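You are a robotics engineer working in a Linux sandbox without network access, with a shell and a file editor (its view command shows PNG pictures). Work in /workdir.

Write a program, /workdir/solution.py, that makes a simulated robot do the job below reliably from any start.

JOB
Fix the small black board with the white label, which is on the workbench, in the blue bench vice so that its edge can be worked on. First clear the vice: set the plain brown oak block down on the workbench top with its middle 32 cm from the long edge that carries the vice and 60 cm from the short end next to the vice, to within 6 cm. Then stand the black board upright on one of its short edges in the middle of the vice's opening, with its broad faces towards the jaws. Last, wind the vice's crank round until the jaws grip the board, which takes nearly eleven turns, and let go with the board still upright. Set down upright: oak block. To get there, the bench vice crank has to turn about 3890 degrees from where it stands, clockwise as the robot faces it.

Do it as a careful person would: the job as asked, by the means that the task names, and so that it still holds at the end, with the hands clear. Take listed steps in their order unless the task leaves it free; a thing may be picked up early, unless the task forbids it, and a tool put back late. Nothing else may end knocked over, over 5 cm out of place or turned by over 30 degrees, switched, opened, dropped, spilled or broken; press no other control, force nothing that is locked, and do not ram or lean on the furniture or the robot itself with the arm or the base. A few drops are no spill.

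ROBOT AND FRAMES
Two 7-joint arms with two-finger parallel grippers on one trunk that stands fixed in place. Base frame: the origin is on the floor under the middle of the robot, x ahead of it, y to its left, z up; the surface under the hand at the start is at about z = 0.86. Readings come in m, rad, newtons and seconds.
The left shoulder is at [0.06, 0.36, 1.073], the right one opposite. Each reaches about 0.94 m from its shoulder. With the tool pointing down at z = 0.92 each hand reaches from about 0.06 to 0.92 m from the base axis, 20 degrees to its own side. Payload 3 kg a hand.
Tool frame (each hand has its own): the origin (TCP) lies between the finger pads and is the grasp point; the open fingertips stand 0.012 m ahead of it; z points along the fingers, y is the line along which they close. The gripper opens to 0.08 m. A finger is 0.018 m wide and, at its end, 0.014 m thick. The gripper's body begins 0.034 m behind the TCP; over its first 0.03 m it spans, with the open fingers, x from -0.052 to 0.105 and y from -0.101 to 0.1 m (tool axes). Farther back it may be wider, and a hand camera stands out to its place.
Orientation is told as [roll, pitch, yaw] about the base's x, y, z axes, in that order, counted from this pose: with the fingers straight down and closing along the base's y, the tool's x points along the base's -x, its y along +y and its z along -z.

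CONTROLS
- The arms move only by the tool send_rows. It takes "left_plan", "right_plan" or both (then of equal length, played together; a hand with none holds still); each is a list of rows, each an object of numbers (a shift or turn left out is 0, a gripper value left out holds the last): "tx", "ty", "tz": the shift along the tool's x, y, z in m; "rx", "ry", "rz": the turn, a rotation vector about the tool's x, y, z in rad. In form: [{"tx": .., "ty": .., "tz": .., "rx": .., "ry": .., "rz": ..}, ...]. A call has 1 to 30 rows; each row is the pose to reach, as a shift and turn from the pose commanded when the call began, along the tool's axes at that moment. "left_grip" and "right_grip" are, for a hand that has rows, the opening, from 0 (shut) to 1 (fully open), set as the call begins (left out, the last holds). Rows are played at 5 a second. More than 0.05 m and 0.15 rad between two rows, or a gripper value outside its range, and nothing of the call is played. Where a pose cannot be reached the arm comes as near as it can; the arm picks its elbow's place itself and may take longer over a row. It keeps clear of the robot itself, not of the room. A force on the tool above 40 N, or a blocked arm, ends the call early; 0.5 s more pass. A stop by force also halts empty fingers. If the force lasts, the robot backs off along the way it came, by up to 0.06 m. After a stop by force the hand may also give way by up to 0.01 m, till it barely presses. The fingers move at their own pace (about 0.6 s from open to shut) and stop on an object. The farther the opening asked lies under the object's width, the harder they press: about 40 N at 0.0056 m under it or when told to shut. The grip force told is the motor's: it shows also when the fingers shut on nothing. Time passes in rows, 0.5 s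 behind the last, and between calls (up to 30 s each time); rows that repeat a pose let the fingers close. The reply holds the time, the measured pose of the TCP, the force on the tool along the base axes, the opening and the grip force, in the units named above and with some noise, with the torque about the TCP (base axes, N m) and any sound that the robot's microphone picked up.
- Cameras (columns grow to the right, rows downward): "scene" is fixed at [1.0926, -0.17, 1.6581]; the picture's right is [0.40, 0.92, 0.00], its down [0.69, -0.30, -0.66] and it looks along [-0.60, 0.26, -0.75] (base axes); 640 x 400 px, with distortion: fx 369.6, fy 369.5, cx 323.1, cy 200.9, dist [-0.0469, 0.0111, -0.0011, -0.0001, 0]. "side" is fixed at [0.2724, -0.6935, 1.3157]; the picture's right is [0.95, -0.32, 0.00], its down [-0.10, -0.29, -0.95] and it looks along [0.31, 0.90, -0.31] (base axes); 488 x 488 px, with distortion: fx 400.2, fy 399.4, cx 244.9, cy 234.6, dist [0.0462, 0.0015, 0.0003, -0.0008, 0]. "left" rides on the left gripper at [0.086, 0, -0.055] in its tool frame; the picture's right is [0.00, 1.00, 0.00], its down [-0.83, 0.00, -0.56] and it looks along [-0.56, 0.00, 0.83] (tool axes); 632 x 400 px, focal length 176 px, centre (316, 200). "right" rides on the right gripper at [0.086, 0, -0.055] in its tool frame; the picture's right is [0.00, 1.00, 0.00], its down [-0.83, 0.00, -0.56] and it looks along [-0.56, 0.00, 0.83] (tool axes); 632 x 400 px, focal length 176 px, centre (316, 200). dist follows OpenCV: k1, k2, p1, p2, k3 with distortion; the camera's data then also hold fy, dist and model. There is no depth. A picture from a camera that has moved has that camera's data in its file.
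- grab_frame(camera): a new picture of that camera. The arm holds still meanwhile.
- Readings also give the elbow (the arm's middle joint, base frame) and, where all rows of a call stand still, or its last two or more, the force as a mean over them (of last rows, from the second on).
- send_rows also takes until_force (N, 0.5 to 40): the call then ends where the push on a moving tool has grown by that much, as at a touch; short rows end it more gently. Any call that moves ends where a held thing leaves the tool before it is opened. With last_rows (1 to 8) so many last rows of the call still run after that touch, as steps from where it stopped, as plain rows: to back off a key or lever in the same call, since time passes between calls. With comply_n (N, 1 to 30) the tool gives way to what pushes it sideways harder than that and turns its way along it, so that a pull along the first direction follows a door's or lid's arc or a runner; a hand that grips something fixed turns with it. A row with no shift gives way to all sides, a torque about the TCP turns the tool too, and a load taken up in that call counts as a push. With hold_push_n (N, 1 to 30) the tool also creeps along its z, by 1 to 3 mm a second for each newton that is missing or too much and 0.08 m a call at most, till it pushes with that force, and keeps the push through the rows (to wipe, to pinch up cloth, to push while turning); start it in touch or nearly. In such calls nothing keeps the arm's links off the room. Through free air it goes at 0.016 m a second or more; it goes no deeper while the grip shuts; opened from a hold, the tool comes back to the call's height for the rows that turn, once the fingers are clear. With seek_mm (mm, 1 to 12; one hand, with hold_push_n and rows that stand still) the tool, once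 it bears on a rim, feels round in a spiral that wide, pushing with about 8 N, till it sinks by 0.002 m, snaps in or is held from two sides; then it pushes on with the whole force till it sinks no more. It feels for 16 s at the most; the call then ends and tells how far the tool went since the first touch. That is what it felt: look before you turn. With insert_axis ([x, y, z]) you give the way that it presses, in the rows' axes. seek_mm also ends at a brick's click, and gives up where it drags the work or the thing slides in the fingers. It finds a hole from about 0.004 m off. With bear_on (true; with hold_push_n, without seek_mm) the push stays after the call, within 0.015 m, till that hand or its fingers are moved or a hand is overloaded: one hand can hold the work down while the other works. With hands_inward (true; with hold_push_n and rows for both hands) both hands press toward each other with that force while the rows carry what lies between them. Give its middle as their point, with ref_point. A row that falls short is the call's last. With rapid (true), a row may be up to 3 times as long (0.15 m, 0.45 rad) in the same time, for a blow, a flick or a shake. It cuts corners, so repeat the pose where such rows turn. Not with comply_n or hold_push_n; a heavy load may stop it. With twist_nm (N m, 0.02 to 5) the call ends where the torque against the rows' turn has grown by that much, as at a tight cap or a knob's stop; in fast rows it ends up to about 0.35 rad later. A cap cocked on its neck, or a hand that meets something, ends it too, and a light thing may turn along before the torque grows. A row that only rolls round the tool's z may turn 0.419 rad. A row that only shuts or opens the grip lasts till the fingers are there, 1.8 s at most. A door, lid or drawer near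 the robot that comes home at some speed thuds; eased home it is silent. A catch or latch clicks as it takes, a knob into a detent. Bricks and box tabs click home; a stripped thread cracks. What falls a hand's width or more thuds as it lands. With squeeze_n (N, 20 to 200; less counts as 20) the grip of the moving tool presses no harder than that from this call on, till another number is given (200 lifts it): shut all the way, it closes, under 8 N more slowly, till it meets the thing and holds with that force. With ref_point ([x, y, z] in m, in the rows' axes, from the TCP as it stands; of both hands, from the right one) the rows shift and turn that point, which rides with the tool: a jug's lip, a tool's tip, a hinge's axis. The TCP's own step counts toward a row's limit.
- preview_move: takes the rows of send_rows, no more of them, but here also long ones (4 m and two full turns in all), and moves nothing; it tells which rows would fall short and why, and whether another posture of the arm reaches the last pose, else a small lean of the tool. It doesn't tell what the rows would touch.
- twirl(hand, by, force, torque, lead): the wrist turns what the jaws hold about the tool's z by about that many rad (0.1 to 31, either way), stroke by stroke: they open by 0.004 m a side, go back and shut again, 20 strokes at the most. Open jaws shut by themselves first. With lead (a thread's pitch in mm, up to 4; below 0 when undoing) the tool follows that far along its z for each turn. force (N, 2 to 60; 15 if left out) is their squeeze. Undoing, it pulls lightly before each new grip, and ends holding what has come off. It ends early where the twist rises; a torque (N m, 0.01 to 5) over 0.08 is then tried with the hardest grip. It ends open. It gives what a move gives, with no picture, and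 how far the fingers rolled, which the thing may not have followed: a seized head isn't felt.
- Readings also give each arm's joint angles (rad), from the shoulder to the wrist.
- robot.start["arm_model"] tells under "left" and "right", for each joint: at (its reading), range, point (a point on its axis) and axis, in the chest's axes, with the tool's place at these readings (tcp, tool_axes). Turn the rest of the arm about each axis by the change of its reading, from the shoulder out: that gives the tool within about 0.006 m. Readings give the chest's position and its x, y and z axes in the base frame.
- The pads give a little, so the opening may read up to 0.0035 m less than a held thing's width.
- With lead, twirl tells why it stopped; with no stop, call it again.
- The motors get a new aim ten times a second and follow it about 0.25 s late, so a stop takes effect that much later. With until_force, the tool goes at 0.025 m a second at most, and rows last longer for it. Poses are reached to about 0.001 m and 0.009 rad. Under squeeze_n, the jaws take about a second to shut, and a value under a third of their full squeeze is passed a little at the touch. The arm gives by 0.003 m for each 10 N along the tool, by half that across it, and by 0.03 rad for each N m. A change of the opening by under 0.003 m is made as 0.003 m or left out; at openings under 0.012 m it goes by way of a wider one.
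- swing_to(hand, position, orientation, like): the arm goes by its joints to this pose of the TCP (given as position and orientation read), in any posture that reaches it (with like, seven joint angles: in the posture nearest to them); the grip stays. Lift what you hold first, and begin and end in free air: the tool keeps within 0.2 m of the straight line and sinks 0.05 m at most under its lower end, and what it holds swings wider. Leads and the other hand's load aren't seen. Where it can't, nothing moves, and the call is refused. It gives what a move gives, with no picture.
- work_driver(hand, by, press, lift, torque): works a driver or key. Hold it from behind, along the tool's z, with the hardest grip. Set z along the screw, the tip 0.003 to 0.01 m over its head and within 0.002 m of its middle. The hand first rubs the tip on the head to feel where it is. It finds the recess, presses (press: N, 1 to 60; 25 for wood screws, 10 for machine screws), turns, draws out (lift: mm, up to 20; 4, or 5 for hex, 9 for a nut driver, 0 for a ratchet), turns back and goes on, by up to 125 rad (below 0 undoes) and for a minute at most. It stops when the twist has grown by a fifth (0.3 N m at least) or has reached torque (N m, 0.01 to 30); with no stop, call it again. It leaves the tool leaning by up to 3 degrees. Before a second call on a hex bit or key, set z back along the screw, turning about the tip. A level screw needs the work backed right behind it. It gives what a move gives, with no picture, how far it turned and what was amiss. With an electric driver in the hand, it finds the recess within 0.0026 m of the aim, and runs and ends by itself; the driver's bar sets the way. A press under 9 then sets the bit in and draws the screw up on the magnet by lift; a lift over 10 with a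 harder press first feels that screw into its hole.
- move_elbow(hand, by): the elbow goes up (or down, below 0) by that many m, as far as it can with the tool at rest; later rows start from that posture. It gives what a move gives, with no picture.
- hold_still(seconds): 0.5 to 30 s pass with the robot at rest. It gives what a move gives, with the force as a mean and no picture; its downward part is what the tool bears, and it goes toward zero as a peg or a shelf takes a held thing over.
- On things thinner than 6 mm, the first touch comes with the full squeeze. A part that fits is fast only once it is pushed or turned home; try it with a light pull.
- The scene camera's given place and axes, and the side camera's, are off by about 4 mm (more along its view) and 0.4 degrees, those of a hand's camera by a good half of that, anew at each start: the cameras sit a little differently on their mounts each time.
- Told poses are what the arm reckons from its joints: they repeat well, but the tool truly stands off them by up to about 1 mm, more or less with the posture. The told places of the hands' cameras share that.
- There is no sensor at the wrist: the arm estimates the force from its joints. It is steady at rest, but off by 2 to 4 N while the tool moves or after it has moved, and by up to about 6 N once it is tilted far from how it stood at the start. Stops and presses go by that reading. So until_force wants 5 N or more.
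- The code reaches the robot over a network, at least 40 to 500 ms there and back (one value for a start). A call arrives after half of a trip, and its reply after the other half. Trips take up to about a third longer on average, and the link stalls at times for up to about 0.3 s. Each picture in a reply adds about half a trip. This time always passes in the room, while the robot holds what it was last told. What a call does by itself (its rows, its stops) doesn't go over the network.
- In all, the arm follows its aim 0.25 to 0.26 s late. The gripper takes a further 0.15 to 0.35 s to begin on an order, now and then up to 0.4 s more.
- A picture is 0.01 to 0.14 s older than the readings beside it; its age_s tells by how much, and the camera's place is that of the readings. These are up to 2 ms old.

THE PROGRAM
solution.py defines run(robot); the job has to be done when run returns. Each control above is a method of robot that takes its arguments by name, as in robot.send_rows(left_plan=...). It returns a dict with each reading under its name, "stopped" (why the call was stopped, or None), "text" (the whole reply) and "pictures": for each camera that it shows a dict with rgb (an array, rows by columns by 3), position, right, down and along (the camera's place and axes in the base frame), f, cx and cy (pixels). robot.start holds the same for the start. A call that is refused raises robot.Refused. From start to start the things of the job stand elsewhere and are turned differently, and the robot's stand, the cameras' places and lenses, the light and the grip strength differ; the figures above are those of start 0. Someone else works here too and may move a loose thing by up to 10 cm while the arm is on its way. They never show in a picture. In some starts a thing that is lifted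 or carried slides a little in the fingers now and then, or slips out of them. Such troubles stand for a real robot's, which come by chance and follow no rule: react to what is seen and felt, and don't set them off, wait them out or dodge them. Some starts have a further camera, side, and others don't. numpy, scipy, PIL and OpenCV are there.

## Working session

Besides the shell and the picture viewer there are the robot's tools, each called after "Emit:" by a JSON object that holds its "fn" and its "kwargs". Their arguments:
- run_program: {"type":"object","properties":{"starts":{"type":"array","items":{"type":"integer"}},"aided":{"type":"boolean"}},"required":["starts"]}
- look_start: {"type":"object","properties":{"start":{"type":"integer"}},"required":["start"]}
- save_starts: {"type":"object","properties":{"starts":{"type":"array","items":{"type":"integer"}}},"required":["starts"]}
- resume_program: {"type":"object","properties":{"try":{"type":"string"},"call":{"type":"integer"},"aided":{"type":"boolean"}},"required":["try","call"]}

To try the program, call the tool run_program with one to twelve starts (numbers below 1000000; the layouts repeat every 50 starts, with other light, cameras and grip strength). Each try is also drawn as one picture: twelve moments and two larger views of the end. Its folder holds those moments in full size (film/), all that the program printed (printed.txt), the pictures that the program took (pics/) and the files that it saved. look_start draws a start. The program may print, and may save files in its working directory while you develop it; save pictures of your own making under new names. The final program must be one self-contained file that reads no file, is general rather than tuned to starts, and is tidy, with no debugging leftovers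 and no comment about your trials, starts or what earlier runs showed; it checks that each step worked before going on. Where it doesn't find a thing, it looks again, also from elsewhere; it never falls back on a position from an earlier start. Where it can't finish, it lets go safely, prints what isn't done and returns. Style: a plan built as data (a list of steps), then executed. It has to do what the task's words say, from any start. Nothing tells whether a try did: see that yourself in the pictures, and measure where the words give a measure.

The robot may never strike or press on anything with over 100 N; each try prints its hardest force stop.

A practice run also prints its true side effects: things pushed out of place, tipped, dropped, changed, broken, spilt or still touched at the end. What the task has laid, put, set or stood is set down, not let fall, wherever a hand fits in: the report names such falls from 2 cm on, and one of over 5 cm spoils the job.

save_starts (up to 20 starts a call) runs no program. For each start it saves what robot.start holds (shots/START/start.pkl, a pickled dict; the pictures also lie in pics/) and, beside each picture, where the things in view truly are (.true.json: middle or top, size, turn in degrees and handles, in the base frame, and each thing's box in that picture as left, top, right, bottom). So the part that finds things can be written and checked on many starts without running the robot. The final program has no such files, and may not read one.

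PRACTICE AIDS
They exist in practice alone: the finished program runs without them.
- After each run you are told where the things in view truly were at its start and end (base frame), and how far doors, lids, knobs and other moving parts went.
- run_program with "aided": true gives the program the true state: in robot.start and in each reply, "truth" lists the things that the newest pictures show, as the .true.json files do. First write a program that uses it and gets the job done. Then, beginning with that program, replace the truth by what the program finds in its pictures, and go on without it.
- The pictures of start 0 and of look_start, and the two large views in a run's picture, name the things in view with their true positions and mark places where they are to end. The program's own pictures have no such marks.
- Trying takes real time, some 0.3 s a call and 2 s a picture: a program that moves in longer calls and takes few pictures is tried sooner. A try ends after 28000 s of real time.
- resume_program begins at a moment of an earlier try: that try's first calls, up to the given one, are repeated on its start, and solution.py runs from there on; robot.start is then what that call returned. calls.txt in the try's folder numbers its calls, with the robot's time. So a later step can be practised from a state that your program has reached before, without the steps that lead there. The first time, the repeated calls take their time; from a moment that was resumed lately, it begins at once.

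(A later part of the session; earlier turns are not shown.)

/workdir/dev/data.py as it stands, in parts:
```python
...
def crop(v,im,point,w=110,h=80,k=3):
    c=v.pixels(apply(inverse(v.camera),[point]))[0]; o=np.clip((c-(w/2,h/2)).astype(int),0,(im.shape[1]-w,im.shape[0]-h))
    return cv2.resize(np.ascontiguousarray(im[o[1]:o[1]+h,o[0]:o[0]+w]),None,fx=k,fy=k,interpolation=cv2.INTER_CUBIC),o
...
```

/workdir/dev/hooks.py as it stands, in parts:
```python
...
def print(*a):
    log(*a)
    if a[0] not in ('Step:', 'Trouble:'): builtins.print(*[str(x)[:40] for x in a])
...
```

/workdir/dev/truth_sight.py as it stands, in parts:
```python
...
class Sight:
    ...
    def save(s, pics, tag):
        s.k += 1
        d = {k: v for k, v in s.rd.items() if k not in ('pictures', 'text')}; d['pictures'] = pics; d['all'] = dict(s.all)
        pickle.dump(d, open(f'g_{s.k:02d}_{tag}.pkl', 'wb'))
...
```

Emit:
{"fn": "run_program", "kwargs": {"starts": [40,41,42,43,44,45,46,47,48,49]}}

```text
start 40: the program ran to its end; ended at 677 s after 296 calls; force stops 0; side effects: none; picture: runs/022_start40/film.png
truly, at the start (base frame, m): oak block for the vice middle [0.59, 0.22, 1.01], turned 0.0 degrees; assembly bench middle [0.82, -0.65, 0.43], turned 0.0 degrees; finish sample middle [0.849, 0.261, 0.868], turned -13.0 degrees; vice throat top [0.59, 0.22, 0.93], turned 0.0 degrees; bench vice crank middle [0.428, 0.176, 0.9], turned to 0.0 degrees (shut 0.0, open 4680.0); bench vice moving jaw middle [0.529, 0.22, 0.939], slid to 0.0 (shut 0.0, open 0.078); drawer side with dowels first dowel middle [0.59, -0.36, 0.901], slid to 0.0 (shut 0.0, open 0.016)
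truly, at the end (base frame, m): oak block for the vice middle [0.818, -0.204, 0.89], turned 45.0 degrees; assembly bench middle [0.82, -0.65, 0.43], turned 0.0 degrees; finish sample middle [0.622, 0.22, 0.98], turned 90.0 degrees; vice throat top [0.59, 0.22, 0.93], turned 0.0 degrees; bench vice crank middle [0.428, 0.223, 0.944], turned to 3866.2 degrees (shut 0.0, open 4680.0)
truly, parts that move: bench vice crank turns from 0 (shut) to 4680 (open) degrees: 0 at the start, 0 to 3866.2 on the way, 3866.2 at the end; bench vice moving jaw slides from 0 (shut) to 78 (open) mm: 0 at the start, 0 to 64.4 on the way, 64.4 at the end; drawer side with dowels first dowel slides from 0 (shut) to 16 (open) mm: 0 at the start, 0 to 0 on the way, 0 at the end; batten with started nails first nail slides from 0 (shut) to 20 (open) mm: 0 at the start, 0 to 0 on the way, 0 at the end; drawer side with dowels second dowel slides from 0 (shut) to 16 (open) mm: 0 at the start, 0 to 0 on the way, 0 at the end; first bar clamp screw handle turns from 0 (shut) to 2880 (open) degrees: 0 at the start, 0 to 0 on the way, 0 at the end
Step: find the vice, the bench's edges and the things
Step: set the oak block down at its place
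Step: stand the black board in the vice
Step: stand the black board in the vice
Step: see that both stand right, before and after winding
Step: wind the crank until the jaws grip the board
Step: see that both stand right, before and after winding
Step: take the hands clear
The board stands gripped in the vice, and the oak block is at its place.

start 41: the program ran to its end; ended at 635 s after 281 calls; force stops 0; side effects: none; picture: runs/022_start41/film.png
truly, at the start (base frame, m): oak block for the vice middle [0.59, 0.22, 1.01], turned 0.0 degrees; assembly bench middle [0.82, -0.65, 0.43], turned 0.0 degrees; finish sample middle [0.591, 0.011, 0.868], turned -110.0 degrees; vice throat top [0.59, 0.22, 0.93], turned 0.0 degrees; bench vice crank middle [0.428, 0.176, 0.9], turned to 0.0 degrees (shut 0.0, open 4680.0); bench vice moving jaw middle [0.529, 0.22, 0.939], slid to 0.0 (shut 0.0, open 0.078); drawer side with dowels first dowel middle [0.59, -0.36, 0.901], slid to 0.0 (shut 0.0, open 0.016); drawer side with dowels middle [0.65, -0.36, 0.875], turned 0.0 degrees; drawer side with dowels second dowel middle [0.71, -0.36, 0.901], slid to 0.0 (shut 0.0, open 0.016)
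truly, at the end (base frame, m): oak block for the vice middle [0.819, -0.203, 0.89], turned 90.0 degrees; assembly bench middle [0.82, -0.65, 0.43], turned 0.0 degrees; finish sample middle [0.622, 0.222, 0.98], turned 90.0 degrees; vice throat top [0.59, 0.22, 0.93], turned 0.0 degrees; bench vice crank middle [0.428, 0.224, 0.944], turned to 3865.2 degrees (shut 0.0, open 4680.0)
truly, parts that move: bench vice crank turns from 0 (shut) to 4680 (open) degrees: 0 at the start, 0 to 3865.2 on the way, 3865.2 at the end; bench vice moving jaw slides from 0 (shut) to 78 (open) mm: 0 at the start, 0 to 64.4 on the way, 64.4 at the end; drawer side with dowels first dowel slides from 0 (shut) to 16 (open) mm: 0 at the start, 0 to 0 on the way, 0 at the end; drawer side with dowels second dowel slides from 0 (shut) to 16 (open) mm: 0 at the start, 0 to 0 on the way, 0 at the end; first bar clamp spindle slides from 0 (shut) to 20 (open) mm: 0 at the start, 0 to 0 on the way, 0 at the end; first bar clamp sliding jaw slides from 0 (shut) to 160 (open) mm: -0 at the start, -0 to -0 on the way, -0 at the end; first bar clamp screw handle turns from 0 (shut) to 2880 (open) degrees: 0 at the start, 0 to 0 on the way, 0 at the end
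Step: find the vice, the bench's edges and the things
Step: set the oak block down at its place
Step: stand the black board in the vice
Step: see that both stand right, before and after winding
Step: wind the crank until the jaws grip the board
Step: see that both stand right, before and after winding
Step: take the hands clear
The board stands gripped in the vice, and the oak block is at its place.

start 42: the program ran to its end; ended at 781 s after 323 calls; force stops 0; side effects: none; picture: runs/022_start42/film.png
truly, at the start (base frame, m): oak block for the vice middle [0.59, 0.22, 1.01], turned 0.0 degrees; assembly bench middle [0.82, -0.65, 0.43], turned 0.0 degrees; finish sample middle [0.634, -0.156, 0.868], turned -36.0 degrees; vice throat top [0.59, 0.22, 0.93], turned 0.0 degrees; bench vice crank middle [0.428, 0.176, 0.9], turned to 0.0 degrees (shut 0.0, open 4680.0); bench vice moving jaw middle [0.529, 0.22, 0.939], slid to 0.0 (shut 0.0, open 0.078); drawer side with dowels first dowel middle [0.59, -0.36, 0.901], slid to 0.0 (shut 0.0, open 0.016); drawer side with dowels second dowel middle [0.71, -0.36, 0.901], slid to 0.0 (shut 0.0, open 0.016); drawer side with dowels middle [0.65, -0.36, 0.875], turned 0.0 degrees
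truly, at the end (base frame, m): oak block for the vice middle [0.833, -0.222, 0.89], turned 89.0 degrees; assembly bench middle [0.82, -0.65, 0.43], turned 0.0 degrees; finish sample middle [0.622, 0.221, 0.98], turned 90.0 degrees; vice throat top [0.59, 0.22, 0.93], turned 0.0 degrees; bench vice crank middle [0.428, 0.223, 0.944], turned to 3865.8 degrees (shut 0.0, open 4680.0)
truly, parts that move: bench vice crank turns from 0 (shut) to 4680 (open) degrees: 0 at the start, 0 to 3866 on the way, 3865.8 at the end; bench vice moving jaw slides from 0 (shut) to 78 (open) mm: 0 at the start, 0 to 64.4 on the way, 64.4 at the end; drawer side with dowels first dowel slides from 0 (shut) to 16 (open) mm: 0 at the start, 0 to 0 on the way, 0 at the end; drawer side with dowels second dowel slides from 0 (shut) to 16 (open) mm: 0 at the start, 0 to 0 on the way, 0 at the end; batten with started nails first nail slides from 0 (shut) to 20 (open) mm: 0 at the start, 0 to 0 on the way, 0 at the end; batten with started nails second nail slides from 0 (shut) to 20 (open) mm: 0 at the start, 0 to 0 on the way, 0 at the end; batten with started nails third nail slides from 0 (shut) to 20 (open) mm: 0 at the start, 0 to 0 on the way, 0 at the end; first bar clamp spindle slides from 0 (shut) to 20 (open) mm: 0 at the start, 0 to 0 on the way, 0 at the end
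Step: find the vice, the bench's edges and the things
Step: set the oak block down at its place
Step: stand the black board in the vice
Step: see that both stand right, before and after winding
Step: wind the crank until the jaws grip the board
Trouble: the crank's handle slipped out of the fingers
Step: see that both stand right, before and after winding
Step: wind the crank until the jaws grip the board
Step: see that both stand right, before and after winding
Step: take the hands clear
The board stands gripped in the vice, and the oak block is at its place.

start 43: the program ran to its end; ended at 574 s after 261 calls; force stops 0; side effects: none; picture: runs/022_start43/film.png
truly, at the start (base frame, m): oak block for the vice middle [0.573, -0.262, 1.01], turned -45.0 degrees; assembly bench middle [0.12, -1.039, 0.43], turned -45.0 degrees; finish sample middle [0.704, -0.447, 0.868], turned 81.0 degrees; vice throat top [0.573, -0.262, 0.93], turned -45.0 degrees; bench vice crank middle [0.427, -0.178, 0.9], turned to 0.0 degrees (shut 0.0, open 4680.0); bench vice moving jaw middle [0.53, -0.219, 0.939], slid to 0.0 (shut 0.0, open 0.078); drawer side with dowels first dowel middle [0.163, -0.672, 0.901], slid to 0.0 (shut 0.0, open 0.016)
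truly, at the end (base frame, m): oak block for the vice middle [0.437, -0.72, 0.89], turned 45.0 degrees; assembly bench middle [0.12, -1.039, 0.43], turned -45.0 degrees; finish sample middle [0.596, -0.284, 0.98], turned -135.0 degrees; vice throat top [0.573, -0.262, 0.93], turned -45.0 degrees; bench vice crank middle [0.46, -0.145, 0.944], turned to 3866.3 degrees (shut 0.0, open 4680.0); drawer side with dowels second dowel middle [0.247, -0.757, 0.901], slid to 0.0 (shut 0.0, open 0.016); drawer side with dowels first dowel middle [0.163, -0.672, 0.901], slid to 0.0 (shut 0.0, open 0.016); drawer side with dowels middle [0.205, -0.714, 0.875], turned -45.0 degrees; tape measure middle [0.325, -0.92, 0.893], turned -25.0 degrees; batten with started nails third nail middle [0.096, -0.965, 0.913], slid to 0.0 (shut 0.0, open 0.02); batten with started nails middle [0.039, -0.909, 0.88], turned -45.0 degrees; spring clamp middle [0.406, -1.025, 0.872], turned 15.0 degrees; first bar clamp spindle middle [0.169, -1.06, 0.872], slid to 0.0 (shut 0.0, open 0.02)
truly, parts that move: bench vice crank turns from 0 (shut) to 4680 (open) degrees: 0 at the start, 0 to 3866.4 on the way, 3866.3 at the end; bench vice moving jaw slides from 0 (shut) to 78 (open) mm: 0 at the start, 0 to 64.4 on the way, 64.4 at the end; drawer side with dowels first dowel slides from 0 (shut) to 16 (open) mm: 0 at the start, 0 to 0 on the way, 0 at the end; drawer side with dowels second dowel slides from 0 (shut) to 16 (open) mm: 0 at the start, 0 to 0 on the way, 0 at the end; first bar clamp spindle slides from 0 (shut) to 20 (open) mm: 0 at the start, 0 to 0 on the way, 0 at the end; batten with started nails third nail slides from 0 (shut) to 20 (open) mm: 0 at the start, 0 to 0 on the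 way, 0 at the end
Step: find the vice, the bench's edges and the things
Step: set the oak block down at its place
Step: stand the black board in the vice
Step: see that both stand right, before and after winding
Step: wind the crank until the jaws grip the board
Step: see that both stand right, before and after winding
Step: take the hands clear
The board stands gripped in the vice, and the oak block is at its place.

start 44: the program ran to its end; ended at 1156 s after 464 calls; force stops 0; side effects: none; picture: runs/022_start44/film.png
truly, at the start (base frame, m): oak block for the vice middle [0.714, -0.12, 1.01], turned -45.0 degrees; assembly bench middle [0.262, -0.898, 0.43], turned -45.0 degrees; finish sample middle [0.631, -0.216, 0.868], turned -52.0 degrees; vice throat top [0.714, -0.12, 0.93], turned -45.0 degrees; bench vice crank middle [0.569, -0.037, 0.9], turned to 0.0 degrees (shut 0.0, open 4680.0); bench vice moving jaw middle [0.671, -0.077, 0.939], slid to 0.0 (shut 0.0, open 0.078); drawer side with dowels second dowel middle [0.389, -0.615, 0.901], slid to 0.0 (shut 0.0, open 0.016); drawer side with dowels first dowel middle [0.304, -0.53, 0.901], slid to 0.0 (shut 0.0, open 0.016); drawer side with dowels middle [0.347, -0.573, 0.875], turned -45.0 degrees
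truly, at the end (base frame, m): oak block for the vice middle [0.578, -0.553, 0.89], turned -90.0 degrees; assembly bench middle [0.262, -0.898, 0.43], turned -45.0 degrees; finish sample middle [0.737, -0.142, 0.98], turned 45.0 degrees; vice throat top [0.714, -0.12, 0.93], turned -45.0 degrees; bench vice crank middle [0.602, -0.003, 0.944], turned to 3866.2 degrees (shut 0.0, open 4680.0); batten with started nails middle [0.181, -0.767, 0.88], turned -45.0 degrees; first bar clamp spindle middle [0.311, -0.919, 0.872], slid to 0.0 (shut 0.0, open 0.02); drawer side with dowels second dowel middle [0.389, -0.615, 0.901], slid to 0.0 (shut 0.0, open 0.016); tape measure middle [0.467, -0.778, 0.893], turned -25.0 degrees; first bar clamp sliding jaw middle [0.295, -0.953, 0.872], slid to -0.0 (shut 0.0, open 0.16); bar clamp middle [0.344, -1.0, 0.872], turned -45.0 degrees; drawer side with dowels first dowel middle [0.304, -0.53, 0.901], slid to 0.0 (shut 0.0, open 0.016); drawer side with dowels middle [0.347, -0.573, 0.875], turned -45.0 degrees; first bar clamp screw handle middle [0.372, -0.979, 0.872], turned to 0.0 degrees (shut 0.0, open 2880.0); spring clamp middle [0.548, -0.883, 0.872], turned 15.0 degrees; first butt hinge leaf middle [0.18, -1.061, 0.861], turned to 0.0 degrees (shut 0.0, open 175.0)
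truly, parts that move: bench vice crank turns from 0 (shut) to 4680 (open) degrees: 0 at the start, 0 to 3866.3 on the way, 3866.2 at the end; bench vice moving jaw slides from 0 (shut) to 78 (open) mm: 0 at the start, 0 to 64.4 on the way, 64.4 at the end; drawer side with dowels second dowel slides from 0 (shut) to 16 (open) mm: 0 at the start, 0 to 0 on the way, 0 at the end; drawer side with dowels first dowel slides from 0 (shut) to 16 (open) mm: 0 at the start, 0 to 0 on the way, 0 at the end; first bar clamp sliding jaw slides from 0 (shut) to 160 (open) mm: -0 at the start, -0 to -0 on the way, -0 at the end; first bar clamp spindle slides from 0 (shut) to 20 (open) mm: 0 at the start, 0 to 0 on the way, 0 at the end; batten with started nails second nail slides from 0 (shut) to 20 (open) mm: 0 at the start, 0 to 0 on the way, 0 at the end; first bar clamp screw handle turns from 0 (shut) to 2880 (open) degrees: 0 at the start, 0 to 0 on the way, 0 at the end
Step: find the vice, the bench's edges and the things
Step: set the oak block down at its place
Trouble: the right arm ended 370 mm short (stopped in row 6 (right hand): the held thing left the tool; the commanded pose is now the measured one)
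Step: set the oak block down at its place
Step: set the oak block down at its place
Step: set the oak block down at its place
Step: set the oak block down at its place
Trouble: the right arm ended 80 mm short (stopped in row 5 (right hand): the held thing left the tool; the commanded pose is now the measured one)
Step: set the oak block down at its place
Step: set the oak block down at its place
Trouble: the oak block was not felt to stand at the right height
Step: set the oak block down at its place
Step: set the oak block down at its place
Step: set the oak block down at its place
Step: stand the black board in the vice
Step: stand the black board in the vice
Step: see that both stand right, before and after winding
Step: wind the crank until the jaws grip the board
Step: see that both stand right, before and after winding
Step: take the hands clear
The board stands gripped in the vice, and the oak block is at its place.

start 45: the program ran to its end; ended at 582 s after 261 calls; force stops 0; side effects: none; picture: runs/022_start45/film.png
truly, at the start (base frame, m): oak block for the vice middle [0.608, -0.226, 1.01], turned -45.0 degrees; assembly bench middle [0.156, -1.004, 0.43], turned -45.0 degrees; finish sample middle [0.418, -0.381, 0.868], turned 97.0 degrees; vice throat top [0.608, -0.226, 0.93], turned -45.0 degrees; bench vice crank middle [0.463, -0.143, 0.9], turned to 0.0 degrees (shut 0.0, open 4680.0); bench vice moving jaw middle [0.565, -0.183, 0.939], slid to 0.0 (shut 0.0, open 0.078); drawer side with dowels first dowel middle [0.198, -0.636, 0.901], slid to 0.0 (shut 0.0, open 0.016); drawer side with dowels second dowel middle [0.283, -0.721, 0.901], slid to 0.0 (shut 0.0, open 0.016); drawer side with dowels middle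 [0.241, -0.679, 0.875], turned -45.0 degrees
truly, at the end (base frame, m): oak block for the vice middle [0.468, -0.687, 0.89], turned 135.0 degrees; assembly bench middle [0.156, -1.004, 0.43], turned -45.0 degrees; finish sample middle [0.631, -0.249, 0.98], turned 44.0 degrees; vice throat top [0.608, -0.226, 0.93], turned -45.0 degrees; bench vice crank middle [0.496, -0.11, 0.944], turned to 3866.2 degrees (shut 0.0, open 4680.0); drawer side with dowels second dowel middle [0.283, -0.721, 0.901], slid to 0.0 (shut 0.0, open 0.016); tape measure middle [0.361, -0.884, 0.893], turned -25.0 degrees; drawer side with dowels first dowel middle [0.198, -0.636, 0.901], slid to 0.0 (shut 0.0, open 0.016); drawer side with dowels middle [0.241, -0.679, 0.875], turned -45.0 degrees; batten with started nails third nail middle [0.131, -0.93, 0.913], slid to 0.0 (shut 0.0, open 0.02); batten with started nails second nail middle [0.075, -0.873, 0.913], slid to 0.0 (shut 0.0, open 0.02); batten with started nails middle [0.075, -0.873, 0.88], turned -45.0 degrees; first bar clamp spindle middle [0.205, -1.025, 0.872], slid to 0.0 (shut 0.0, open 0.02); spring clamp middle [0.442, -0.989, 0.872], turned 15.0 degrees; first bar clamp sliding jaw middle [0.189, -1.059, 0.872], slid to -0.0 (shut 0.0, open 0.16); bar clamp middle [0.238, -1.106, 0.872], turned -45.0 degrees
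truly, parts that move: bench vice crank turns from 0 (shut) to 4680 (open) degrees: 0 at the start, 0 to 3866.2 on the way, 3866.2 at the end; bench vice moving jaw slides from 0 (shut) to 78 (open) mm: 0 at the start, 0 to 64.4 on the way, 64.4 at the end; drawer side with dowels first dowel slides from 0 (shut) to 16 (open) mm: 0 at the start, 0 to 0 on the way, 0 at the end; drawer side with dowels second dowel slides from 0 (shut) to 16 (open) mm: 0 at the start, 0 to 0 on the way, 0 at the end; batten with started nails third nail slides from 0 (shut) to 20 (open) mm: 0 at the start, 0 to 0 on the way, 0 at the end; batten with started nails second nail slides from 0 (shut) to 20 (open) mm: 0 at the start, 0 to 0 on the way, 0 at the end; first bar clamp screw handle turns from 0 (shut) to 2880 (open) degrees: 0 at the start, 0 to 0 on the way, 0 at the end; batten with started nails first nail slides from 0 (shut) to 20 (open) mm: 0 at the start, 0 to 0 on the way, 0 at the end
Step: find the vice, the bench's edges and the things
Step: set the oak block down at its place
Step: stand the black board in the vice
Step: see that both stand right, before and after winding
Step: wind the crank until the jaws grip the board
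Step: see that both stand right, before and after winding
Step: take the hands clear
The board stands gripped in the vice, and the oak block is at its place.

start 46: the program ran to its end; ended at 672 s after 288 calls; force stops 0; side effects: none; picture: runs/022_start46/film.png
truly, at the start (base frame, m): oak block for the vice middle [0.59, 0.22, 1.01], turned 0.0 degrees; assembly bench middle [0.82, -0.65, 0.43], turned 0.0 degrees; finish sample middle [0.781, -0.047, 0.868], turned -80.0 degrees; vice throat top [0.59, 0.22, 0.93], turned 0.0 degrees; bench vice crank middle [0.428, 0.176, 0.9], turned to 0.0 degrees (shut 0.0, open 4680.0); bench vice moving jaw middle [0.529, 0.22, 0.939], slid to 0.0 (shut 0.0, open 0.078); drawer side with dowels first dowel middle [0.59, -0.36, 0.901], slid to 0.0 (shut 0.0, open 0.016); drawer side with dowels middle [0.65, -0.36, 0.875], turned 0.0 degrees
truly, at the end (base frame, m): oak block for the vice middle [0.813, -0.204, 0.89], turned -1.0 degrees; assembly bench middle [0.82, -0.65, 0.43], turned 0.0 degrees; finish sample middle [0.622, 0.219, 0.98], turned -90.0 degrees; vice throat top [0.59, 0.22, 0.93], turned 0.0 degrees; bench vice crank middle [0.428, 0.223, 0.944], turned to 3865.6 degrees (shut 0.0, open 4680.0)
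truly, parts that move: bench vice crank turns from 0 (shut) to 4680 (open) degrees: 0 at the start, 0 to 3865.7 on the way, 3865.6 at the end; bench vice moving jaw slides from 0 (shut) to 78 (open) mm: 0 at the start, 0 to 64.4 on the way, 64.4 at the end; drawer side with dowels first dowel slides from 0 (shut) to 16 (open) mm: 0 at the start, 0 to 0 on the way, 0 at the end; batten with started nails second nail slides from 0 (shut) to 20 (open) mm: 0 at the start, 0 to 0 on the way, 0 at the end; drawer side with dowels second dowel slides from 0 (shut) to 16 (open) mm: 0 at the start, 0 to 0 on the way, 0 at the end; first bar clamp spindle slides from 0 (shut) to 20 (open) mm: 0 at the start, 0 to 0 on the way, 0 at the end; first bar clamp sliding jaw slides from 0 (shut) to 160 (open) mm: -0 at the start, -0 to -0 on the way, -0 at the end; first bar clamp screw handle turns from 0 (shut) to 2880 (open) degrees: 0 at the start, 0 to 0 on the way, 0 at the end
Step: find the vice, the bench's edges and the things
Step: set the oak block down at its place
Step: stand the black board in the vice
Step: stand the black board in the vice
Step: see that both stand right, before and after winding
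Step: wind the crank until the jaws grip the board
Step: see that both stand right, before and after winding
Step: take the hands clear
The board stands gripped in the vice, and the oak block is at its place.

start 47: the program ran to its end; ended at 971 s after 380 calls; force stops 0; side effects: none; picture: runs/022_start47/film.png
truly, at the start (base frame, m): oak block for the vice middle [0.59, 0.22, 1.01], turned 0.0 degrees; assembly bench middle [0.82, -0.65, 0.43], turned 0.0 degrees; finish sample middle [0.809, 0.084, 0.868], turned -8.0 degrees; vice throat top [0.59, 0.22, 0.93], turned 0.0 degrees; bench vice crank middle [0.428, 0.176, 0.9], turned to 0.0 degrees (shut 0.0, open 4680.0); bench vice moving jaw middle [0.529, 0.22, 0.939], slid to 0.0 (shut 0.0, open 0.078); drawer side with dowels first dowel middle [0.59, -0.36, 0.901], slid to 0.0 (shut 0.0, open 0.016)
truly, at the end (base frame, m): oak block for the vice middle [0.821, -0.199, 0.89], turned 0.0 degrees; assembly bench middle [0.82, -0.65, 0.43], turned 0.0 degrees; finish sample middle [0.622, 0.22, 0.98], turned -91.0 degrees; vice throat top [0.59, 0.22, 0.93], turned 0.0 degrees; bench vice crank middle [0.428, 0.223, 0.944], turned to 3865.5 degrees (shut 0.0, open 4680.0)
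truly, parts that move: bench vice crank turns from 0 (shut) to 4680 (open) degrees: 0 at the start, 0 to 3865.6 on the way, 3865.5 at the end; bench vice moving jaw slides from 0 (shut) to 78 (open) mm: 0 at the start, 0 to 64.4 on the way, 64.4 at the end; drawer side with dowels first dowel slides from 0 (shut) to 16 (open) mm: 0 at the start, 0 to 0 on the way, 0 at the end; batten with started nails first nail slides from 0 (shut) to 20 (open) mm: 0 at the start, 0 to 0 on the way, 0 at the end; drawer side with dowels second dowel slides from 0 (shut) to 16 (open) mm: 0 at the start, 0 to 0 on the way, 0 at the end; first bar clamp spindle slides from 0 (shut) to 20 (open) mm: 0 at the start, 0 to 0 on the way, 0 at the end; first bar clamp sliding jaw slides from 0 (shut) to 160 (open) mm: -0 at the start, -0 to -0 on the way, -0 at the end; first bar clamp screw handle turns from 0 (shut) to 2880 (open) degrees: 0 at the start, 0 to 0 on the way, 0 at the end
Step: find the vice, the bench's edges and the things
Step: set the oak block down at its place
Trouble: the right arm ended 223 mm short (stopped in row 15 (right hand): the held thing left the tool; the commanded pose is now the measured one)
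Step: set the oak block down at its place
Step: set the oak block down at its place
Trouble: the oak block slipped out
Step: set the oak block down at its place
Step: set the oak block down at its place
Step: stand the black board in the vice
Step: stand the black board in the vice
Trouble: the right arm ended 122 mm short (stopped in row 14 (right hand): the held thing left the tool; the commanded pose is now the measured one)
Step: stand the black board in the vice
Step: stand the black board in the vice
Step: stand the black board in the vice
Step: see that both stand right, before and after winding
Step: wind the crank until the jaws grip the board
Step: see that both stand right, before and after winding
Step: take the hands clear
The board stands gripped in the vice, and the oak block is at its place.

start 48: the program ran to its end; ended at 577 s after 263 calls; force stops 0; side effects: none; picture: runs/022_start48/film.png
truly, at the start (base frame, m): oak block for the vice middle [0.608, -0.226, 1.01], turned -45.0 degrees; assembly bench middle [0.156, -1.004, 0.43], turned -45.0 degrees; finish sample middle [0.467, -0.404, 0.868], turned -16.0 degrees; vice throat top [0.608, -0.226, 0.93], turned -45.0 degrees; bench vice crank middle [0.463, -0.143, 0.9], turned to 0.0 degrees (shut 0.0, open 4680.0); bench vice moving jaw middle [0.565, -0.183, 0.939], slid to 0.0 (shut 0.0, open 0.078); drawer side with dowels first dowel middle [0.198, -0.636, 0.901], slid to 0.0 (shut 0.0, open 0.016)
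truly, at the end (base frame, m): oak block for the vice middle [0.468, -0.684, 0.89], turned 135.0 degrees; assembly bench middle [0.156, -1.004, 0.43], turned -45.0 degrees; finish sample middle [0.632, -0.248, 0.98], turned 45.0 degrees; vice throat top [0.608, -0.226, 0.93], turned -45.0 degrees; bench vice crank middle [0.496, -0.11, 0.944], turned to 3866.6 degrees (shut 0.0, open 4680.0); drawer side with dowels second dowel middle [0.283, -0.721, 0.901], slid to 0.0 (shut 0.0, open 0.016); tape measure middle [0.361, -0.884, 0.893], turned -25.0 degrees; drawer side with dowels first dowel middle [0.198, -0.636, 0.901], slid to 0.0 (shut 0.0, open 0.016); drawer side with dowels middle [0.241, -0.679, 0.875], turned -45.0 degrees; batten with started nails third nail middle [0.131, -0.93, 0.913], slid to 0.0 (shut 0.0, open 0.02); batten with started nails middle [0.075, -0.873, 0.88], turned -45.0 degrees; first bar clamp spindle middle [0.205, -1.025, 0.872], slid to 0.0 (shut 0.0, open 0.02); spring clamp middle [0.442, -0.989, 0.872], turned 15.0 degrees; first bar clamp sliding jaw middle [0.189, -1.059, 0.872], slid to -0.0 (shut 0.0, open 0.16); bar clamp middle [0.238, -1.106, 0.872], turned -45.0 degrees; first bar clamp screw handle middle [0.266, -1.086, 0.872], turned to 0.0 degrees (shut 0.0, open 2880.0)
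truly, parts that move: bench vice crank turns from 0 (shut) to 4680 (open) degrees: 0 at the start, 0 to 3866.6 on the way, 3866.6 at the end; bench vice moving jaw slides from 0 (shut) to 78 (open) mm: 0 at the start, 0 to 64.4 on the way, 64.4 at the end; drawer side with dowels first dowel slides from 0 (shut) to 16 (open) mm: 0 at the start, 0 to 0 on the way, 0 at the end; drawer side with dowels second dowel slides from 0 (shut) to 16 (open) mm: 0 at the start, 0 to 0 on the way, 0 at the end; first bar clamp spindle slides from 0 (shut) to 20 (open) mm: 0 at the start, 0 to 0 on the way, 0 at the end; first bar clamp screw handle turns from 0 (shut) to 2880 (open) degrees: 0 at the start, 0 to 0 on the way, 0 at the end; first bar clamp sliding jaw slides from 0 (shut) to 160 (open) mm: -0 at the start, -0 to -0 on the way, -0 at the end; batten with started nails third nail slides from 0 (shut) to 20 (open) mm: 0 at the start, 0 to 0 on the way, 0 at the end
Step: find the vice, the bench's edges and the things
Step: set the oak block down at its place
Step: stand the black board in the vice
Step: see that both stand right, before and after winding
Step: wind the crank until the jaws grip the board
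Step: see that both stand right, before and after winding
Step: take the hands clear
The board stands gripped in the vice, and the oak block is at its place.

start 49: the program ran to its end; ended at 686 s after 276 calls; force stops 0; side effects: none; picture: runs/022_start49/film.png
truly, at the start (base frame, m): oak block for the vice middle [0.714, -0.12, 1.01], turned -45.0 degrees; assembly bench middle [0.262, -0.898, 0.43], turned -45.0 degrees; finish sample middle [0.808, -0.471, 0.868], turned -83.0 degrees; vice throat top [0.714, -0.12, 0.93], turned -45.0 degrees; bench vice crank middle [0.569, -0.037, 0.9], turned to 0.0 degrees (shut 0.0, open 4680.0); bench vice moving jaw middle [0.671, -0.077, 0.939], slid to 0.0 (shut 0.0, open 0.078); drawer side with dowels first dowel middle [0.304, -0.53, 0.901], slid to 0.0 (shut 0.0, open 0.016); drawer side with dowels second dowel middle [0.389, -0.615, 0.901], slid to 0.0 (shut 0.0, open 0.016); drawer side with dowels middle [0.346, -0.573, 0.875], turned -45.0 degrees
truly, at the end (base frame, m): oak block for the vice middle [0.578, -0.582, 0.89], turned 45.0 degrees; assembly bench middle [0.262, -0.898, 0.43], turned -45.0 degrees; finish sample middle [0.737, -0.143, 0.98], turned -133.0 degrees; vice throat top [0.714, -0.12, 0.93], turned -45.0 degrees; bench vice crank middle [0.602, -0.004, 0.944], turned to 3866.4 degrees (shut 0.0, open 4680.0); batten with started nails middle [0.18, -0.767, 0.88], turned -45.0 degrees; first bar clamp spindle middle [0.311, -0.919, 0.872], slid to 0.0 (shut 0.0, open 0.02); drawer side with dowels second dowel middle [0.389, -0.615, 0.901], slid to 0.0 (shut 0.0, open 0.016); tape measure middle [0.467, -0.778, 0.893], turned -25.0 degrees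; first bar clamp sliding jaw middle [0.295, -0.953, 0.872], slid to -0.0 (shut 0.0, open 0.16); bar clamp middle [0.343, -1.0, 0.872], turned -45.0 degrees; drawer side with dowels first dowel middle [0.304, -0.53, 0.901], slid to 0.0 (shut 0.0, open 0.016); drawer side with dowels middle [0.346, -0.573, 0.875], turned -45.0 degrees; first bar clamp screw handle middle [0.371, -0.98, 0.872], turned to 0.0 degrees (shut 0.0, open 2880.0); spring clamp middle [0.547, -0.884, 0.872], turned 15.0 degrees; first butt hinge leaf middle [0.179, -1.061, 0.861], turned to 0.0 degrees (shut 0.0, open 175.0)
truly, parts that move: bench vice crank turns from 0 (shut) to 4680 (open) degrees: 0 at the start, 0 to 3866.4 on the way, 3866.4 at the end; bench vice moving jaw slides from 0 (shut) to 78 (open) mm: 0 at the start, 0 to 64.4 on the way, 64.4 at the end; drawer side with dowels first dowel slides from 0 (shut) to 16 (open) mm: 0 at the start, 0 to 0 on the way, 0 at the end; drawer side with dowels second dowel slides from 0 (shut) to 16 (open) mm: 0 at the start, 0 to 0 on the way, 0 at the end; first bar clamp spindle slides from 0 (shut) to 20 (open) mm: 0 at the start, 0 to 0 on the way, 0 at the end; first bar clamp screw handle turns from 0 (shut) to 2880 (open) degrees: 0 at the start, 0 to 0 on the way, 0 at the end; first bar clamp sliding jaw slides from 0 (shut) to 160 (open) mm: -0 at the start, -0 to -0 on the way, -0 at the end; first butt hinge leaf turns from 0 (shut) to 175 (open) degrees: 0 at the start, 0 to 0 on the way, 0 at the end
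Step: find the vice, the bench's edges and the things
Step: set the oak block down at its place
Step: stand the black board in the vice
Step: stand the black board in the vice
Step: see that both stand right, before and after winding
Step: wind the crank until the jaws grip the board
Step: see that both stand right, before and after winding
Step: take the hands clear
The board stands gripped in the vice, and the oak block is at its place.
```

```bash
cd /workdir; cmp solution.py /tmp/sol_before.py && echo "solution unchanged"; ls runs | grep ^022; ls runs/022_start44; python3 - <<'E'
import numpy as np
D={40:((.59,.22),0,(.818,-.204),(.622,.22)),41:((.59,.22),0,(.819,-.203),(.622,.222)),42:((.59,.22),0,(.833,-.222),(.622,.221)),
43:((.573,-.262),-45,(.437,-.72),(.596,-.284)),44:((.714,-.12),-45,(.578,-.553),(.737,-.142)),45:((.608,-.226),-45,(.468,-.687),(.631,-.249)),
46:((.59,.22),0,(.813,-.204),(.622,.219)),47:((.59,.22),0,(.821,-.199),(.622,.22)),48:((.608,-.226),-45,(.468,-.684),(.632,-.248)),49:((.714,-.12),-45,(.578,-.582),(.737,-.143))}
for s,(v,y,o,b) in D.items():
    a=np.radians(y);R=np.array([[np.cos(a),np.sin(a)],[-np.sin(a),np.cos(a)]])
    oo=R@(np.array(o)-v);bb=R@(np.array(b)-v)
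    print(s,'oak from long edge %.1f cm, from short end %.1f cm, miss %.1f cm'%((oo[0]+.09)*100,(.18-oo[1])*100,100*np.hypot(oo[0]-.23,oo[1]+.42)),'board',np.round(bb,3))
E
```

```text
solution unchanged
022_start40
022_start41
022_start42
022_start43
022_start44
022_start45
022_start46
022_start47
022_start48
022_start49
calls.txt
film
film.png
pics
printed.txt
solution.py
40 oak from long edge 31.8 cm, from short end 60.4 cm, miss 0.4 cm board [0.032 0.   ]
41 oak from long edge 31.9 cm, from short end 60.3 cm, miss 0.3 cm board [0.032 0.002]
42 oak from long edge 33.3 cm, from short end 62.2 cm, miss 2.6 cm board [0.032 0.001]
43 oak from long edge 31.8 cm, from short end 60.0 cm, miss 0.2 cm board [0.032 0.001]
44 oak from long edge 30.0 cm, from short end 58.2 cm, miss 2.7 cm board [0.032 0.001]
45 oak from long edge 31.7 cm, from short end 60.5 cm, miss 0.6 cm board [0.033 0.   ]
46 oak from long edge 31.3 cm, from short end 60.4 cm, miss 0.8 cm board [ 0.032 -0.001]
47 oak from long edge 32.1 cm, from short end 59.9 cm, miss 0.1 cm board [0.032 0.   ]
48 oak from long edge 31.5 cm, from short end 60.3 cm, miss 0.6 cm board [0.033 0.001]
49 oak from long edge 32.1 cm, from short end 60.3 cm, miss 0.3 cm board [0.033 0.   ]
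```

View /workdir/runs/022_start44/film.png

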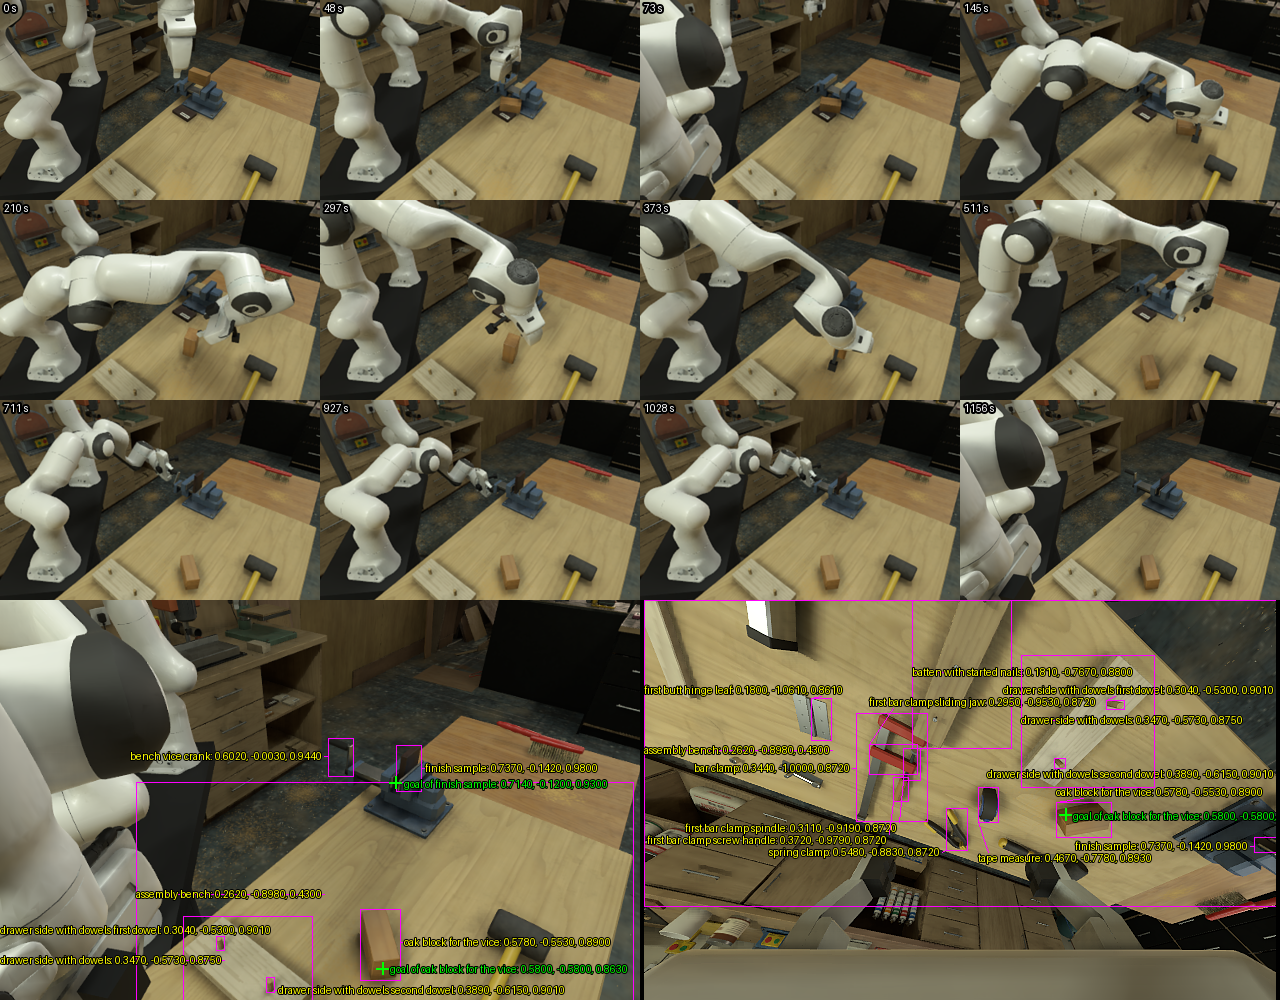

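View /workdir/runs/022_start47/film.png

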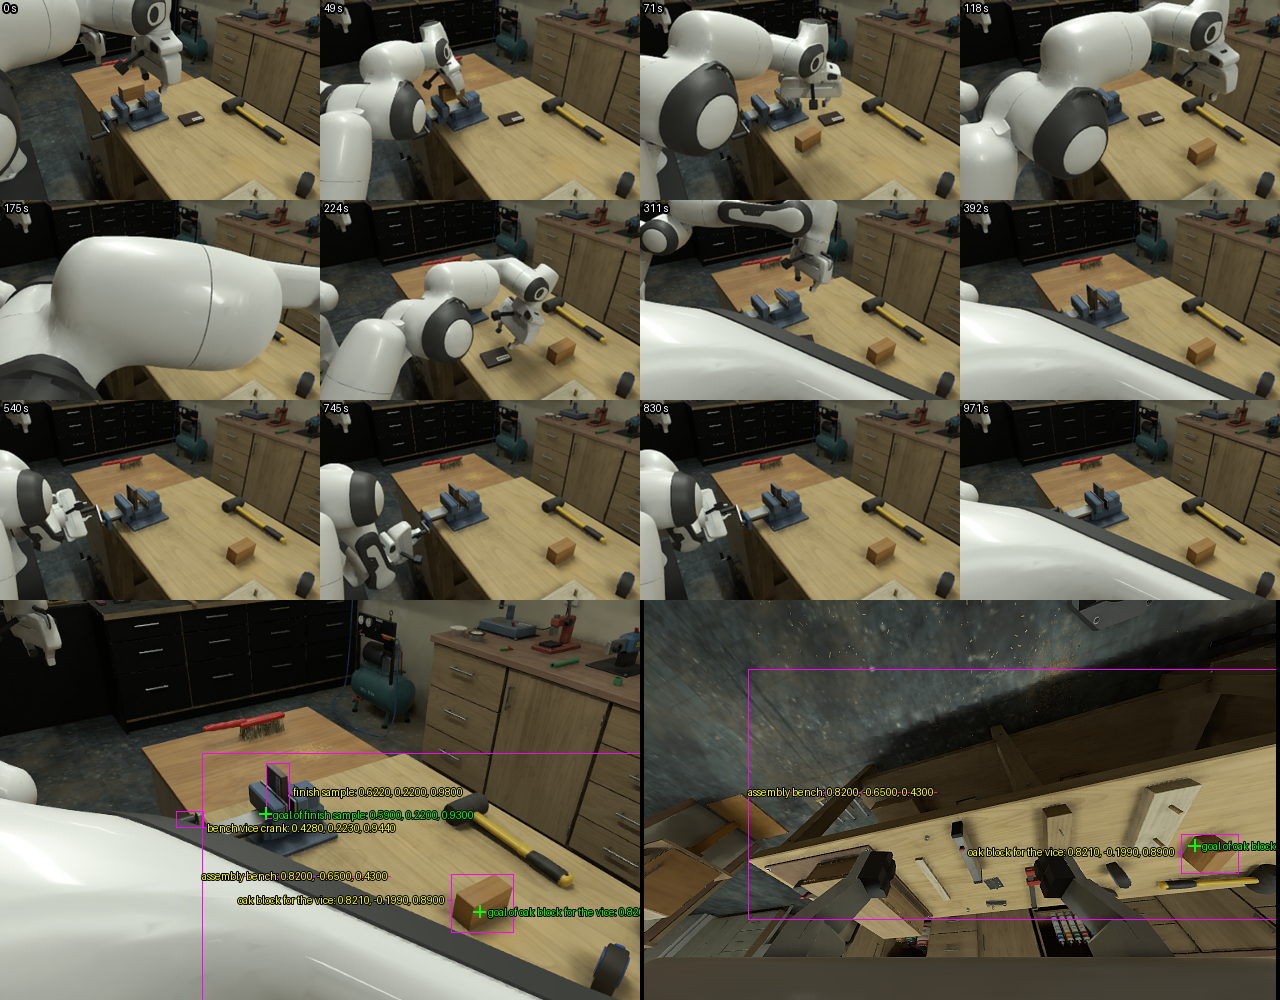

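View /workdir/runs/022_start42/film.png

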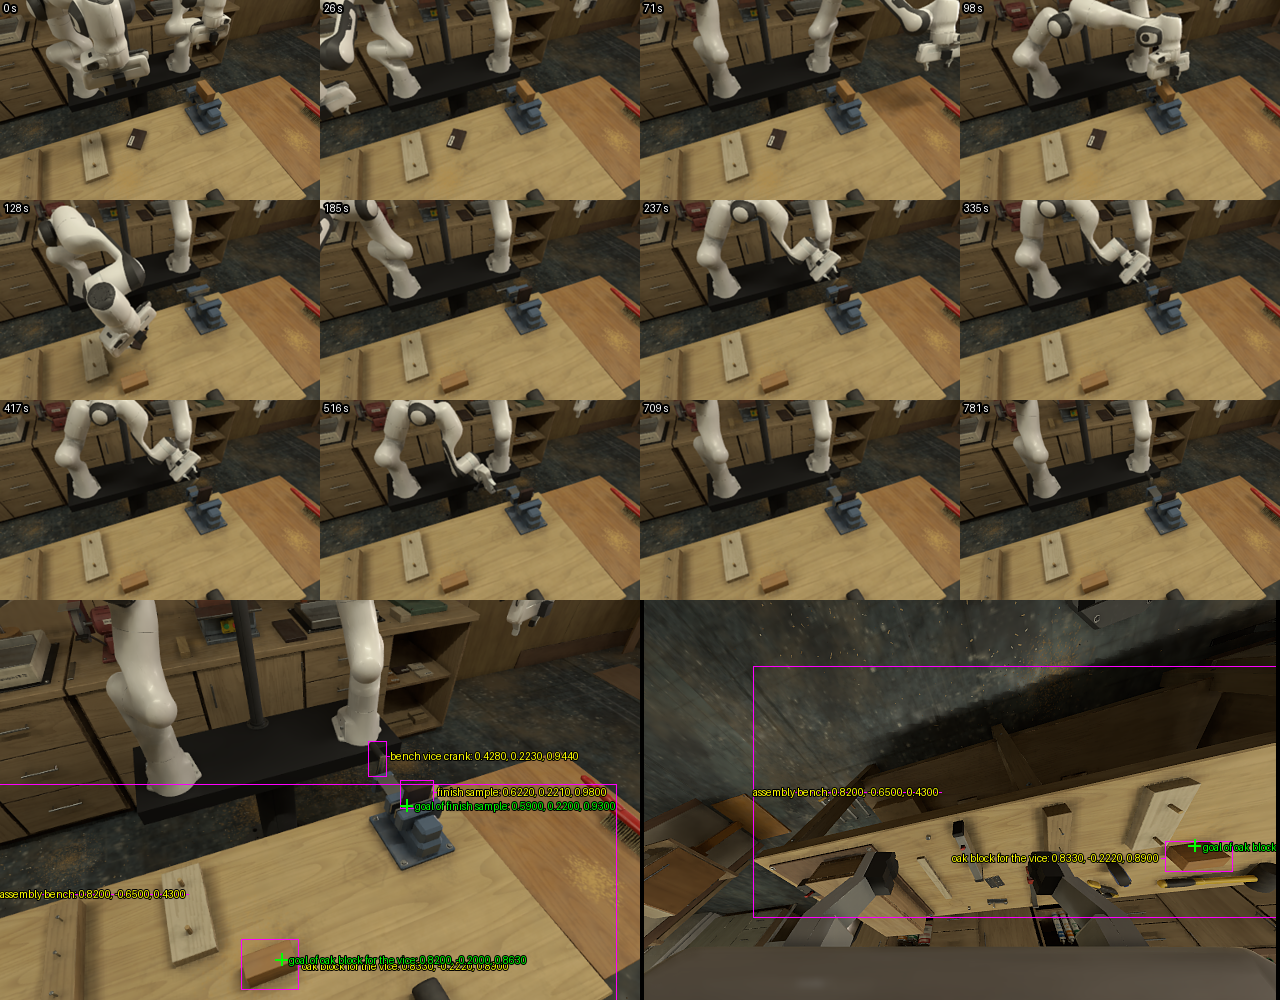

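```bash
cd /workdir; python3 - <<'E'
from PIL import Image, ImageDraw
S=[40,41,43,45,46,48,49]
W=Image.new('RGB',(1920,1200))
for i,s in enumerate(S):
    im=Image.open(f'runs/022_start{s}/film.png').convert('RGB').crop((0,600,640,1000))
    ImageDraw.Draw(im).text((5,5),f'start {s}',fill=(255,0,0))
    W.paste(im,((i%3)*640,(i//3)*400))
W.save('/tmp/ends_022.png')
E
for s in 40 41 42 43 44 45 46 47 48 49; do echo "== $s: $(grep -c Trouble runs/022_start$s/printed.txt) troubles; cmp: $(cmp runs/022_start$s/solution.py solution.py && echo same)"; grep -i -n -E "thud|left the tool|crack" runs/022_start$s/calls.txt | cut -c1-220; done; head -5 runs/022_start44/calls.txt | cut -c1-200
grep -n -i -E "open\(|pickle|imwrite|np\.save|truth|aided|debug|trial|earlier run|start [0-9]" solution.py
```

```text
== 40: 0 troubles; cmp: same
== 41: 0 troubles; cmp: same
== 42: 1 troubles; cmp: same
== 43: 0 troubles; cmp: same
== 44: 3 troubles; cmp: same
== 45: 0 troubles; cmp: same
== 46: 0 troubles; cmp: same
== 47: 3 troubles; cmp: same
== 48: 0 troubles; cmp: same
== 49: 0 troubles; cmp: same
1 3.7 s swing_to
2 6.8 s swing_to
3 9.6 s swing_to
4 10.0 s grab_frame
5 13.3 s swing_to
1494:        elif not self.jaws_are_open():
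1640:    def jaws_are_open(self):
```

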